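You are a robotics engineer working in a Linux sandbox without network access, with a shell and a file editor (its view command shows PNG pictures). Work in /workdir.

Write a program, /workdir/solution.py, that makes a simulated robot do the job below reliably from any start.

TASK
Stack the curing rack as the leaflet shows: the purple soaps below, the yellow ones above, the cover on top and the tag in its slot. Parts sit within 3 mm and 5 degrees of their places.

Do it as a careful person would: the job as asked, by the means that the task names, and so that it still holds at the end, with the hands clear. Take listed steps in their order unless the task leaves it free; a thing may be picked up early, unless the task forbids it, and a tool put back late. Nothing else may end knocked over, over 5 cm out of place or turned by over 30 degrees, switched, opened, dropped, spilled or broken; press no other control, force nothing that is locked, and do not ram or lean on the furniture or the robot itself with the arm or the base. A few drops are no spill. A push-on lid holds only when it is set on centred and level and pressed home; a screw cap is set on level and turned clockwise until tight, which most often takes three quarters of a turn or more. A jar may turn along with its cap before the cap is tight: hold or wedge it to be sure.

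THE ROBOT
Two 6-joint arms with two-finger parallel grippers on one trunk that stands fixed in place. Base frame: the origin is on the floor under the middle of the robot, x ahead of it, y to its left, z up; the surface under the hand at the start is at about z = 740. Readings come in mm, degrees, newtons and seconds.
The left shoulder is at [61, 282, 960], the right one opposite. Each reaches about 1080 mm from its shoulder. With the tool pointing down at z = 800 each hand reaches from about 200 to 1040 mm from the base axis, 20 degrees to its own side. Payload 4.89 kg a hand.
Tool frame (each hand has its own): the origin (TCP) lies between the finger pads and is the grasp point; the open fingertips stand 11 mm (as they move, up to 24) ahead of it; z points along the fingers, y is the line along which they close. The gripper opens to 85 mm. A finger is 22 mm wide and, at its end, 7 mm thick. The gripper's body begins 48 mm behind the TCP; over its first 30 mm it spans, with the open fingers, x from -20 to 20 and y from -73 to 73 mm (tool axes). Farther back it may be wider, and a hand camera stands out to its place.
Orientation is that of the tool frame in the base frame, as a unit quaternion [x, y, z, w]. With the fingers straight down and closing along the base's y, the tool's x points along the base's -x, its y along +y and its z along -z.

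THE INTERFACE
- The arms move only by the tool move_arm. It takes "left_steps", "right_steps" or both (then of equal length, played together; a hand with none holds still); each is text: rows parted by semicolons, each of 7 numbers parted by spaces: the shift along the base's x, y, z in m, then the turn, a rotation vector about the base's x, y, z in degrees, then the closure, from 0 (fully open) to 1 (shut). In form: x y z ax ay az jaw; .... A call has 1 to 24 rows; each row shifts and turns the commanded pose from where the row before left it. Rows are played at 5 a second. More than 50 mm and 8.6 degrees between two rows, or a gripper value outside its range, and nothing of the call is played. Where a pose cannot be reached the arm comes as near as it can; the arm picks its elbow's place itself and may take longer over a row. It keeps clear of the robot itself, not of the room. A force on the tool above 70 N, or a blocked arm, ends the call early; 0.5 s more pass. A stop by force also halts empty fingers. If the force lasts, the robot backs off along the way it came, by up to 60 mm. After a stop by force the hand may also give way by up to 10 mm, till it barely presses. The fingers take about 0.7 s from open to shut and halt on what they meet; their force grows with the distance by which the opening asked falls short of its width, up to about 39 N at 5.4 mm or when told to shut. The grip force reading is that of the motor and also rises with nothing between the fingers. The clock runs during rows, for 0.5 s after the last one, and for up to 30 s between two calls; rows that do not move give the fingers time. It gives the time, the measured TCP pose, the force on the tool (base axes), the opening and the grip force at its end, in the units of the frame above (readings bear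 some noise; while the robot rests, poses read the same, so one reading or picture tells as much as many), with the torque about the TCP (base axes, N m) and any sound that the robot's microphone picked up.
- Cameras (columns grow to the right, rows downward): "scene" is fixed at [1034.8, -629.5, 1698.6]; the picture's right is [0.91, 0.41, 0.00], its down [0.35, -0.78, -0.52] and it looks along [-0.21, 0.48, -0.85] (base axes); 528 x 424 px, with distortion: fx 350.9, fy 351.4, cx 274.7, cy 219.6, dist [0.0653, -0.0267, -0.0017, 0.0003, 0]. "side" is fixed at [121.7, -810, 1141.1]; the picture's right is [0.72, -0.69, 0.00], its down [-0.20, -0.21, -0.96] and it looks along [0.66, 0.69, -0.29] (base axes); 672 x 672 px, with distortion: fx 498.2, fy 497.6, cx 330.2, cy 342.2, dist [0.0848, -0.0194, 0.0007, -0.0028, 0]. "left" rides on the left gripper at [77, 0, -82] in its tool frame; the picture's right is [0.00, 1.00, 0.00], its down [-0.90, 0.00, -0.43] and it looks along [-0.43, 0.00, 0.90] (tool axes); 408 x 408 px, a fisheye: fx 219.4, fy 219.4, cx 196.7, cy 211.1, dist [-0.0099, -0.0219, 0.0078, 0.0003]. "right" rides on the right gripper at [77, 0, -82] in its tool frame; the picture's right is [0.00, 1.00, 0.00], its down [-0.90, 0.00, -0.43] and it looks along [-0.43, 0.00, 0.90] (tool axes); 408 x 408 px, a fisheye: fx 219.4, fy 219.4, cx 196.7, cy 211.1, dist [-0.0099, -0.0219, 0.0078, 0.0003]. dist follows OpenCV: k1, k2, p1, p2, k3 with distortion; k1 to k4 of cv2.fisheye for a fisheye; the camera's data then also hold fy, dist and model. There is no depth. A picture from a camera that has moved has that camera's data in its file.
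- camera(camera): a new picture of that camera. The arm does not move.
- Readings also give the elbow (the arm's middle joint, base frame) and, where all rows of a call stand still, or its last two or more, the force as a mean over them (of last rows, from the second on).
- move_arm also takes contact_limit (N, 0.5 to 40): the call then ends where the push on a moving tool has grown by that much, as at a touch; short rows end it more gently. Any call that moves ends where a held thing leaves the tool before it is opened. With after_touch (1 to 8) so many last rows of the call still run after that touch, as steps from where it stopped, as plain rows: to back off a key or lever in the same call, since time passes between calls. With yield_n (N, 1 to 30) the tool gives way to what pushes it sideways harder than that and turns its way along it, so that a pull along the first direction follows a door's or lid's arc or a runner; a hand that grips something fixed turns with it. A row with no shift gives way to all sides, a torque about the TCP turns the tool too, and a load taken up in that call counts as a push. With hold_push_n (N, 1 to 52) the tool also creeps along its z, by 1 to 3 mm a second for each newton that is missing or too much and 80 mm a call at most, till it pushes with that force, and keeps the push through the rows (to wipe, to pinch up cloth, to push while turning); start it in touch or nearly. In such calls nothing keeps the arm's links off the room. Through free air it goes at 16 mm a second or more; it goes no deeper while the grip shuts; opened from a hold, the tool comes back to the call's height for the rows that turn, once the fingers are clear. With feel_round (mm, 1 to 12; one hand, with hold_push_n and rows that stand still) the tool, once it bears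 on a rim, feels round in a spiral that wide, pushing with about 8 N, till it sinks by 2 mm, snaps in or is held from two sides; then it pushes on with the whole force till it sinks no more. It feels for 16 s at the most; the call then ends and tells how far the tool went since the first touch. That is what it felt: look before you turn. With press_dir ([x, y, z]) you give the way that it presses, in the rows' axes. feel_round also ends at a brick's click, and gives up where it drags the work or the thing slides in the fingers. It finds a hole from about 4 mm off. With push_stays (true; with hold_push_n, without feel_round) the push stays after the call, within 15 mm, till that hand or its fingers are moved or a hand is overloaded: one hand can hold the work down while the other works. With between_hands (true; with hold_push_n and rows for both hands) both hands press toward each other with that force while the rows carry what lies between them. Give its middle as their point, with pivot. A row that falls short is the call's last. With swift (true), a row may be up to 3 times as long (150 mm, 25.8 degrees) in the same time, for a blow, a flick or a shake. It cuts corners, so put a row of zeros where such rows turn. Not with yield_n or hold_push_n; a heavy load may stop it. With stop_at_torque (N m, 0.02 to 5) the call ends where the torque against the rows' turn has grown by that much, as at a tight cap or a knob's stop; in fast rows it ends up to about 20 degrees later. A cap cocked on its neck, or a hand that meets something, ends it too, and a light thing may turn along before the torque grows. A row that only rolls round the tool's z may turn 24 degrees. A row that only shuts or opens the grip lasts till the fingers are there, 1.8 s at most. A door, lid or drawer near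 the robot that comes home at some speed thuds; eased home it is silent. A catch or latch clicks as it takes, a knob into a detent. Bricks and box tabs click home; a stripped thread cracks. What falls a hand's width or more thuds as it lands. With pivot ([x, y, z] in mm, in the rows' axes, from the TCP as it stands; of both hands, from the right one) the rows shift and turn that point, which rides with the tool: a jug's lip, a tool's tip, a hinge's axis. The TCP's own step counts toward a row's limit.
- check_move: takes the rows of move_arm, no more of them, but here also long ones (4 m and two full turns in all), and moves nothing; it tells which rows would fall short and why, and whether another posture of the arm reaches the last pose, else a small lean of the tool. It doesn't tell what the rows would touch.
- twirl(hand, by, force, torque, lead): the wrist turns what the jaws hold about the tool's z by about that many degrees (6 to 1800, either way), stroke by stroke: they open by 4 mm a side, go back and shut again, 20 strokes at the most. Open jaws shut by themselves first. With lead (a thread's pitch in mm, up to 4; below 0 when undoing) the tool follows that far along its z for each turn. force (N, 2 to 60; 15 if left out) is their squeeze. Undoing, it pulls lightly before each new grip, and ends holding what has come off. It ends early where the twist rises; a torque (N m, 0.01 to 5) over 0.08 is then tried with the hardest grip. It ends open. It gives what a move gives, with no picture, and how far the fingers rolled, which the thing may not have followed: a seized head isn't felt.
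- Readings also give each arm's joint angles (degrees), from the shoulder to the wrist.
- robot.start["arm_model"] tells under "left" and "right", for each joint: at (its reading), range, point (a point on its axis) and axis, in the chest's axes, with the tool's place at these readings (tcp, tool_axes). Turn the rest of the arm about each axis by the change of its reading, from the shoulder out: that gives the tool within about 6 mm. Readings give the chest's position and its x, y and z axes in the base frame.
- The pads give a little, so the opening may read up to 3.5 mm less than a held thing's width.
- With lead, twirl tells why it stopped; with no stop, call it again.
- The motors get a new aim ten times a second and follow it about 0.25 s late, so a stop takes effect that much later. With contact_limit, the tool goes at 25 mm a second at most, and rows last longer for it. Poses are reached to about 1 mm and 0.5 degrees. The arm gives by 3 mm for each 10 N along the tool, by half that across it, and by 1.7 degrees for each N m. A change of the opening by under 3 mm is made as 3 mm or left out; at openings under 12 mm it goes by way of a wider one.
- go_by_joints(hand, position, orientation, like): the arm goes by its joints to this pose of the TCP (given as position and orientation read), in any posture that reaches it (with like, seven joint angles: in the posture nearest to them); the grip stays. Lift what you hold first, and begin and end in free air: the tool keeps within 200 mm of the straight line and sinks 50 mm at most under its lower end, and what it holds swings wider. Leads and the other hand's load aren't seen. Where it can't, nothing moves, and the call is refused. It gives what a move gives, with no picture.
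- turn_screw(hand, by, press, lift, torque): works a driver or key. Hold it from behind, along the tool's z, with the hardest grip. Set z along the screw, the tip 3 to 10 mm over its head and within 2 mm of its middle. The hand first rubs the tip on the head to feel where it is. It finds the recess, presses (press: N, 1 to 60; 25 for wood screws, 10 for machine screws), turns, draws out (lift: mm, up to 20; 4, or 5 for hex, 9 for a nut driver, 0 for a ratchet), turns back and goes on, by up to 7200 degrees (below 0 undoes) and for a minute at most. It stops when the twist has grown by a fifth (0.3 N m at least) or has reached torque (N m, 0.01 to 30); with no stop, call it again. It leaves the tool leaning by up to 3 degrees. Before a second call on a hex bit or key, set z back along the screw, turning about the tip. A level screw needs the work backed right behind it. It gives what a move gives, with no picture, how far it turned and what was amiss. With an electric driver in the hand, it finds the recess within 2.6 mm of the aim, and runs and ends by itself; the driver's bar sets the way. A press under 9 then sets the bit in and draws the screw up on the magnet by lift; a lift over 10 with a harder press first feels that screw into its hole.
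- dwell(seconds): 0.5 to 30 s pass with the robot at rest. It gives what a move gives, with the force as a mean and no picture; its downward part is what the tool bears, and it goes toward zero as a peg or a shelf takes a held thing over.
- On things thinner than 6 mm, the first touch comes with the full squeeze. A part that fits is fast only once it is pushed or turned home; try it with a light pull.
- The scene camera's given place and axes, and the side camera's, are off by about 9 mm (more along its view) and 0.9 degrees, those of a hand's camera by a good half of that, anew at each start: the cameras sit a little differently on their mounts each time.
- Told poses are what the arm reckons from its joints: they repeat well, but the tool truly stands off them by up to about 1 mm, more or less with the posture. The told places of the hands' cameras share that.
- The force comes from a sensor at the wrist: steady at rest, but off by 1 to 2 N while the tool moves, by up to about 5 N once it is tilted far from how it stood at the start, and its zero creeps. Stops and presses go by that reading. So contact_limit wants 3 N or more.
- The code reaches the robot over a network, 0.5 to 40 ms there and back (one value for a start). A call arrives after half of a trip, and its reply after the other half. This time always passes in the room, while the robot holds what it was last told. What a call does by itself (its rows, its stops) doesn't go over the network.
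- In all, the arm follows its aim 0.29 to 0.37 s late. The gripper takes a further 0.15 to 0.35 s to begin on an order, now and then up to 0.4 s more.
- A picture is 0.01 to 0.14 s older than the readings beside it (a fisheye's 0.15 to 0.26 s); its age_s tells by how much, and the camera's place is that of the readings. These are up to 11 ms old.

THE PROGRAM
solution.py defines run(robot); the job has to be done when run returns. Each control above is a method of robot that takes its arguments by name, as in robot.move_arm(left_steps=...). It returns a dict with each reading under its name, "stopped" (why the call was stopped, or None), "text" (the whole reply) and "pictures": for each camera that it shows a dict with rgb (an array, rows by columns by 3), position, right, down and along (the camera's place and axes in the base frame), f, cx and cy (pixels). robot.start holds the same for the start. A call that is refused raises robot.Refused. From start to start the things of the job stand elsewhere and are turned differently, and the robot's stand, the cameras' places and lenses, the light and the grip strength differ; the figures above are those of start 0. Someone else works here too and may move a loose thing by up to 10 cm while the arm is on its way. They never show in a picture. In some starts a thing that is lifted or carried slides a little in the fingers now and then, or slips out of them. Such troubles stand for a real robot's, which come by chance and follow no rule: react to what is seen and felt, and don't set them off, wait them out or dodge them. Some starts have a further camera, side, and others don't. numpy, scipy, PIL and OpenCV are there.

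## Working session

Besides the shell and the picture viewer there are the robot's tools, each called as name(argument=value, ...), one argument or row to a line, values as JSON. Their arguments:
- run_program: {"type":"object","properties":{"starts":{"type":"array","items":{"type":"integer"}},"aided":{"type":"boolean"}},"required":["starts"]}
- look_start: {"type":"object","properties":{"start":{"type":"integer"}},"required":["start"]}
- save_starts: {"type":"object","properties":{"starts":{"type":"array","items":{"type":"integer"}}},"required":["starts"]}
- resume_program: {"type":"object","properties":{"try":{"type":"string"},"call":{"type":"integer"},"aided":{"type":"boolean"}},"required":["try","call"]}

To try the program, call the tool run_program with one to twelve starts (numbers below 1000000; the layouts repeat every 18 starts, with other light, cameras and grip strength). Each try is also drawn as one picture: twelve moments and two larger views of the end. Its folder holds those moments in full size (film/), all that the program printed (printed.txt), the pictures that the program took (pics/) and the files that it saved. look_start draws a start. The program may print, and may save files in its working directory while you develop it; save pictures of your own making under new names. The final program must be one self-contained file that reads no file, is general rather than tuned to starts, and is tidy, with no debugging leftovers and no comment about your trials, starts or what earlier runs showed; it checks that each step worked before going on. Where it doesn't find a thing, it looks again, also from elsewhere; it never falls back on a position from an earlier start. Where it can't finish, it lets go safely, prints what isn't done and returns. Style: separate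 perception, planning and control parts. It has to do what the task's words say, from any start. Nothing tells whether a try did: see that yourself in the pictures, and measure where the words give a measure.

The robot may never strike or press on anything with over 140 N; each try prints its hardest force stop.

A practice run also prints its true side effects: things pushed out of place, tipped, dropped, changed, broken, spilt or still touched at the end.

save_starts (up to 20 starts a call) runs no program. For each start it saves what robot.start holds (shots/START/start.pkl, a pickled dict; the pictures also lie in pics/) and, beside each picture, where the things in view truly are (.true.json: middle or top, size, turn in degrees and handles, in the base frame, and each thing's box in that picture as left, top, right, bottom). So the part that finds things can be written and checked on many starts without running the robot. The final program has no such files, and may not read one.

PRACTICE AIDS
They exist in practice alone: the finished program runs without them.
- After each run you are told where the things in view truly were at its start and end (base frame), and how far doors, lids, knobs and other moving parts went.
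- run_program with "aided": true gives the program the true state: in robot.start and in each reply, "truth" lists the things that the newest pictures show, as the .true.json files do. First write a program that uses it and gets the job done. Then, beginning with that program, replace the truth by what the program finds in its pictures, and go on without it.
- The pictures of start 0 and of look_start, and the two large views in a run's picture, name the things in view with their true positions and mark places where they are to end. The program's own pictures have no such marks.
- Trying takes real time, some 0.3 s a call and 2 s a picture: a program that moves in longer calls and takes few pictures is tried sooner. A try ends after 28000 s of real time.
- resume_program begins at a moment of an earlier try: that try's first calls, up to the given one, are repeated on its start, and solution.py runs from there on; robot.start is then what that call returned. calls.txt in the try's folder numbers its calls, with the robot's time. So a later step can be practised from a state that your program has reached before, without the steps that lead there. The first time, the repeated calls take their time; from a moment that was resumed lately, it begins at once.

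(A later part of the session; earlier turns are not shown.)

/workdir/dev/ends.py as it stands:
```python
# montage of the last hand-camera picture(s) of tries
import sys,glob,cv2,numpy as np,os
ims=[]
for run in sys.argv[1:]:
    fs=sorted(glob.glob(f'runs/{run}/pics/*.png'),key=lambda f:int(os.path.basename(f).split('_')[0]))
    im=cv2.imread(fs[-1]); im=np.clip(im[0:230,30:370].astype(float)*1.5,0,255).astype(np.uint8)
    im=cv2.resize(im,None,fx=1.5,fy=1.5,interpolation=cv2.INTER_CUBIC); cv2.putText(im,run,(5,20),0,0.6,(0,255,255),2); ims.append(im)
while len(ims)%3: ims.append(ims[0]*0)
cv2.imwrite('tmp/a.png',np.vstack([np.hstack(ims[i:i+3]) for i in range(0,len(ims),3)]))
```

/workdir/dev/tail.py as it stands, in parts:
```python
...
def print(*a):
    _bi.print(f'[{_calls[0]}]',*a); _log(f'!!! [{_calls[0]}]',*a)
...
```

```bash
cd /workdir && md5sum solution.py runs/061_*/solution.py runs/062_*/solution.py | cut -c1-32 | sort | uniq -c; ls runs/061_start453; grep -l "truly" -r runs/061_start453 | head; for r in runs/061_* runs/062_*; do echo "$r: $(tr '\n' '|' < $r/printed.txt | cut -c1-200)"; done
python3 dev/ends.py $(ls runs | grep -E '^06[12]_' | head -9) && cp tmp/a.png tmp/ends_a.png && python3 dev/ends.py $(ls runs | grep -E '^06[12]_' | tail -9) && cp tmp/a.png tmp/ends_b.png; cat dev/truth_soaps.py | head -30
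```

```text
     19 52b3f2ab5449af55328b9e522a870f28
calls.txt
film
film.png
pics
printed.txt
solution.py
runs/061_start453/solution.py
runs/061_start450: Trouble: the post slipped out of the fingers.|The rack is stacked.|
runs/061_start451: Trouble: the post slipped out of the fingers.|The rack is stacked.|
runs/061_start452: Trouble: the cover slipped out of the fingers.|The rack is stacked.|
runs/061_start453: Trouble: the left hand was stopped: stopped in row 6 (left hand): the force on the tool changed by as much as was asked; the commanded pose now lies on the row's line, as far along as the tool got.|Th
runs/061_start454: The rack is stacked.|
runs/061_start455: Trouble: a cover nearby has been moved.|The rack is stacked.|
runs/061_start456: The rack is stacked.|
runs/061_start457: Trouble: the post slipped out of the fingers.|Trouble: the post slipped out of the fingers.|The rack is stacked.|
runs/062_start458: The rack is stacked.|
runs/062_start459: The rack is stacked.|
runs/062_start460: The rack is stacked.|
runs/062_start461: The rack is stacked.|
runs/062_start462: The rack is stacked.|
runs/062_start463: The rack is stacked.|
runs/062_start464: The rack is stacked.|
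runs/062_start465: The rack is stacked.|
runs/062_start466: The rack is stacked.|
runs/062_start467: The rack is stacked.|
# start: (base x,y,turn), purple, yellow, lower posts (as listed), upper posts
T={'035_start200':((588,474,-45),[(538,526),(640,422),(572,490),(606,457)],[(606,457),(640,423),(572,491),(538,525)],[(468,520),(633,352),(710,428),(544,595)]),
'035_start201':((854,-65,-90),[(856,-89),(855,8),(855,-40),(855,-137)],[(854,-138),(854,7),(854,-90),(855,-42)],[(801,53),(909,53),(801,-183),(909,-183)]),
'035_start202':((738,-21,-82),[(750,-92),(728,51),(743,-44),(736,3)],[(741,-45),(735,3),(749,-91),(729,51)],[(668,89),(776,104),(702,-145),(809,-129)]),
'035_start203':((854,-65,-90),[(856,-42),(856,-89),(856,6),(856,-138)],[(856,-137),(856,7),(856,-88),(857,-41)],[(801,53),(909,53),(801,-183),(909,-184)]),
'035_start204':((856,-16,-92),[(860,57),(858,9),(857,-39),(855,-89)],[(857,-41),(855,-89),(861,55),(858,8)],[(806,103),(914,100),(799,-133),(906,-136)]),
'035_start205':((754,35,-90),[(756,60),(755,11),(754,108),(755,-37)],[(756,60),(755,109),(756,12),(757,-37)],[(701,154),(809,154),(701,-82),(809,-82)]),
'035_start206':((804,-15,-90),[(804,8),(804,-39),(805,57),(804,-88)],[(805,56),(804,-40),(804,7),(804,-89)],[(751,102),(859,102),(751,-134),(859,-134)]),
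'035_start207':((838,-28,-90),[(838,-51),(839,-3),(837,-100),(838,45)],[(838,-52),(837,-100),(837,-4),(837,43)],[(785,91),(894,90),(783,-145),(891,-146)]),
'035_start208':((804,35,-90),[(805,58),(806,10),(805,107),(805,-38)],[(804,-38),(804,10),(804,106),(803,58)],[(859,152),(751,152),(751,-84),(859,-84)]),
'036_start209':((854,35,-90),[(855,11),(855,-37),(856,59),(856,106)],[(855,10),(855,58),(854,-38),(855,107)],[(801,153),(909,153),(801,-84),(909,-84)]),
'036_start210':((804,-51,-91),[(805,-74),(805,-26),(806,21),(804,-123)],[(805,-124),(805,20),(806,-28),(806,-76)],[(752,67),(860,66),(749,-168),(857,-170)]),
'036_start211':((809,33,-89),[(810,57),(809,106),(812,-40),(810,9)],[(812,-39),(809,56),(808,104),(811,8)],[(753,149),(861,152),(758,-86),(867,-84)]),
'036_start212':((761,-17,-90),[(761,56),(762,-41),(761,7),(761,-88)],[(760,8),(759,-42),(760,-88),(759,56)],[(707,102),(816,101),(707,-134),(815,-135)]),
'036_start213':((804,35,-90),[(805,107),(805,12),(804,60),(806,-36)],[(805,108),(804,11),(805,-36),(805,60)],[(751,153),(859,153),(751,-83),(859,-83)]),
'036_start214':((754,35,-90),[(755,11),(754,59),(755,106),(754,-37)],[(755,107),(756,-38),(755,58),(756,10)],[(701,152),(809,152),(701,-83),(809,-83)]),
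'036_start215':((754,-65,-90),[(755,-41),(754,-89),(756,7),(755,-137)],[(754,5),(754,-139),(754,-91),(754,-43)],[(700,52),(808,52),(701,-184),(809,-184)]),
'036_start216':((796,-60,-91),[(796,-84),(795,-133),(797,-35),(798,13)],[(795,-84),(795,-132),(797,12),(796,-36)],[(745,59),(852,57),(740,-177),(848,-179)]),
'036_start217':((854,-65,-90),[(855,-41),(855,-137),(855,7),(855,-88)],[(855,-89),(856,7),(855,-137),(855,-42)],[(801,53),(909,54),(801,-183),(910,-183)])}
def true_base(run):
    (x,y,t),P,Yl,posts=T[run]; posts=np.array(posts,float); c=posts.mean(0); R=turn((t+90)*Z)[:2,:2]; L=(posts-c)@R; N=np.sign(L)*(54,118)
    a=np.degrees(np.sum(N[:,0]*L[:,1]-N[:,1]*L[:,0])/np.sum(N*N)); R=turn((t+90+a)*Z)
    c=0.5*c+0.5*(np.array([x,y])+R[:2,0]); return frame((*c,749),R)
```

View /workdir/tmp/ends_a.png

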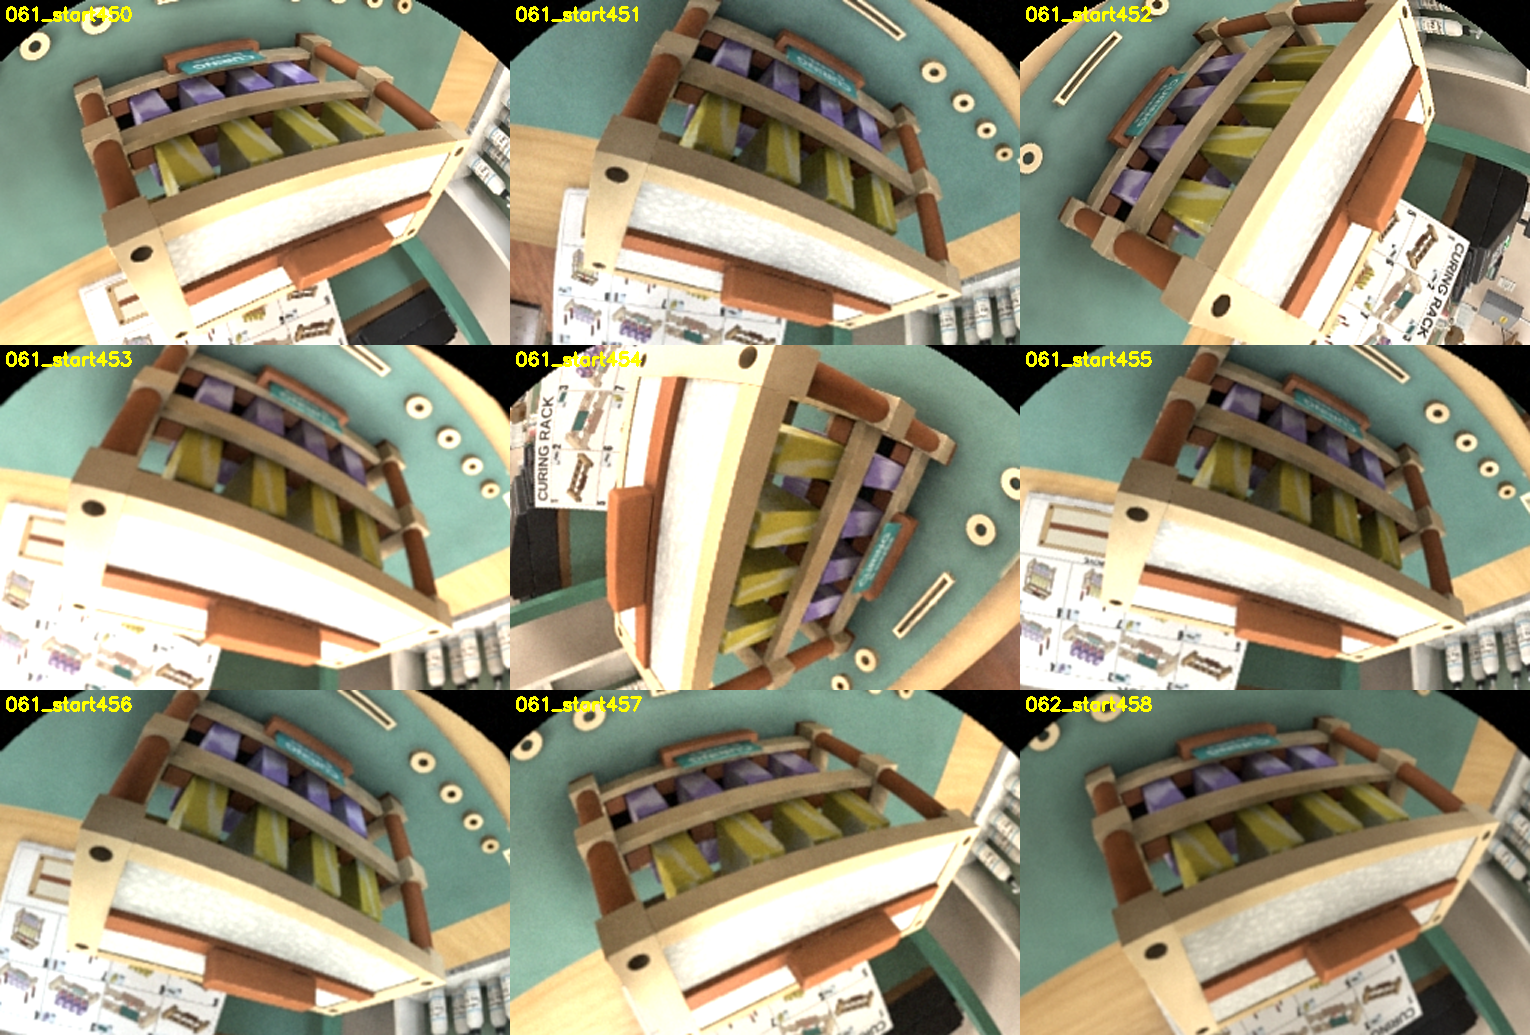

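View /workdir/tmp/ends_b.png

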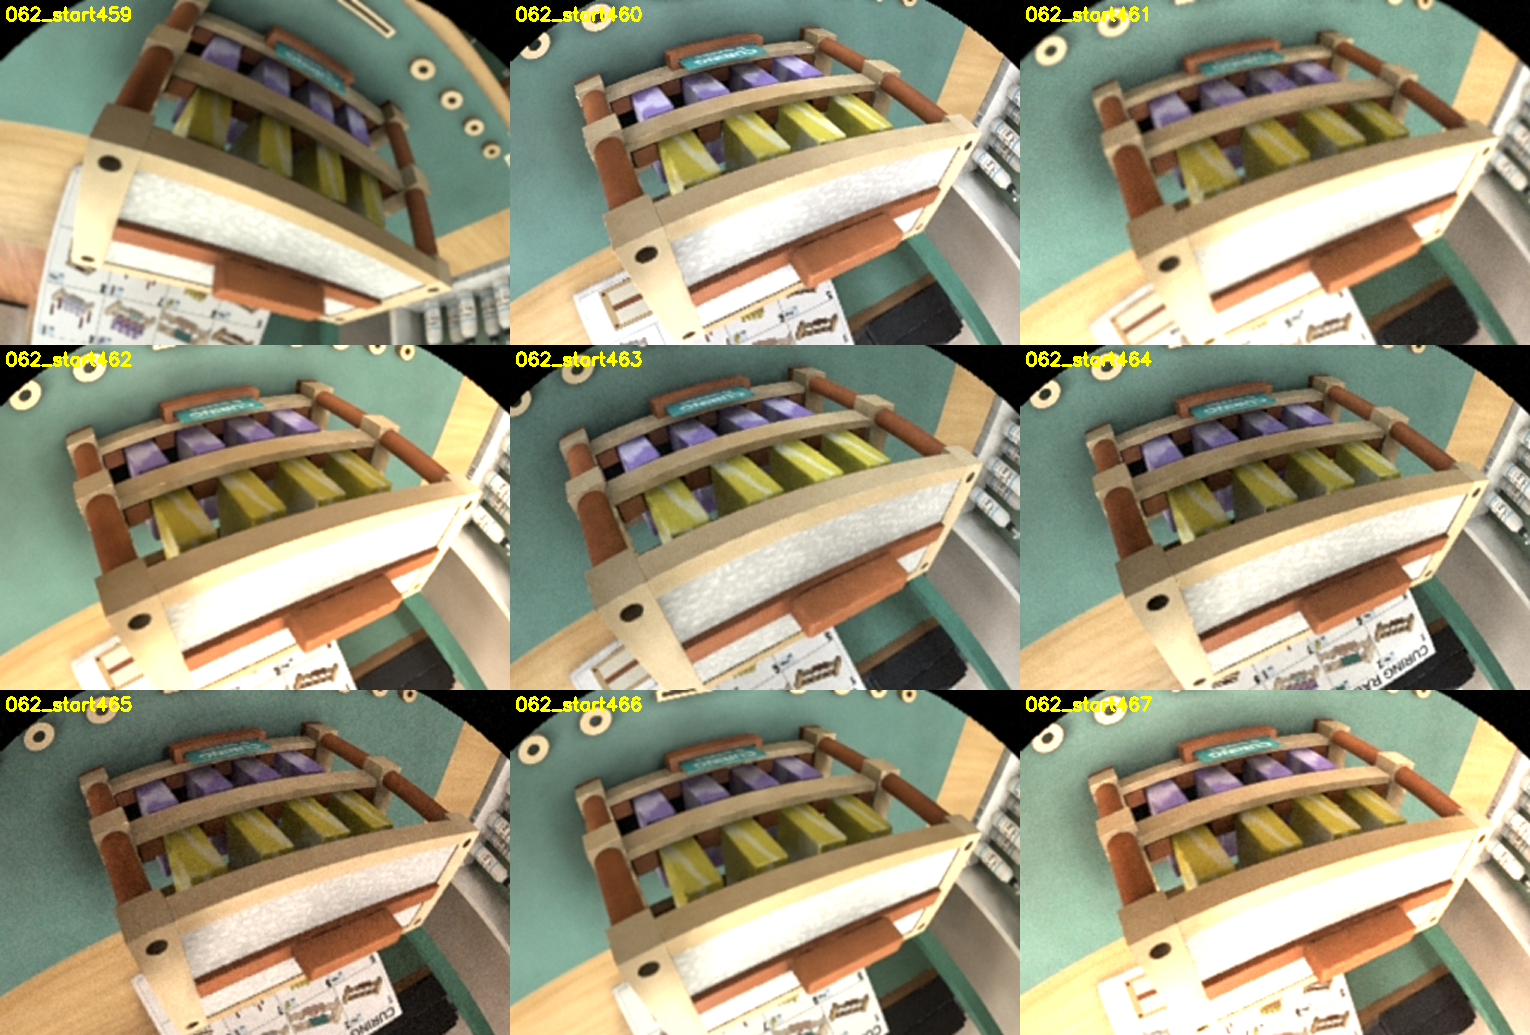

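```bash
cd /workdir && md5sum solution.py && wc -l solution.py && python3 -c "import ast;ast.parse(open('solution.py').read());print('parses')" && grep -nE "open\(|pickle|np\.load|imread|imwrite|truth|\.save\(" solution.py; echo "--- comments about trials:"; grep -niE "start [0-9]+|trial|earlier run|run [0-9]{2,}|debug" solution.py; echo "--- done"; ls tmp/ends_a.png tmp/ends_b.png
```

```text
52b3f2ab5449af55328b9e522a870f28  solution.py
2466 solution.py
parses
--- comments about trials:
830:    trial = Part(part.shape, part.pose)
833:        trial.pose = align(trial, views, others, spread, axes)
835:        traces = [Trace(trial, view, others, 3) for view in views]
839:        slopes = np.column_stack([np.concatenate([t.offsets_for(varied(trial.pose, step, axes)) for t in traces])
841:        strayed = np.concatenate([axes.T @ v for v in difference(part.pose, trial.pose)])
847:        trial.pose = varied(trial.pose, change, axes)
849:    return Fit(trial.pose, np.mean((np.abs(slopes @ change - seen) < slack) & (weight > 0.1)), len(seen))
--- done
tmp/ends_a.png
tmp/ends_b.png
```

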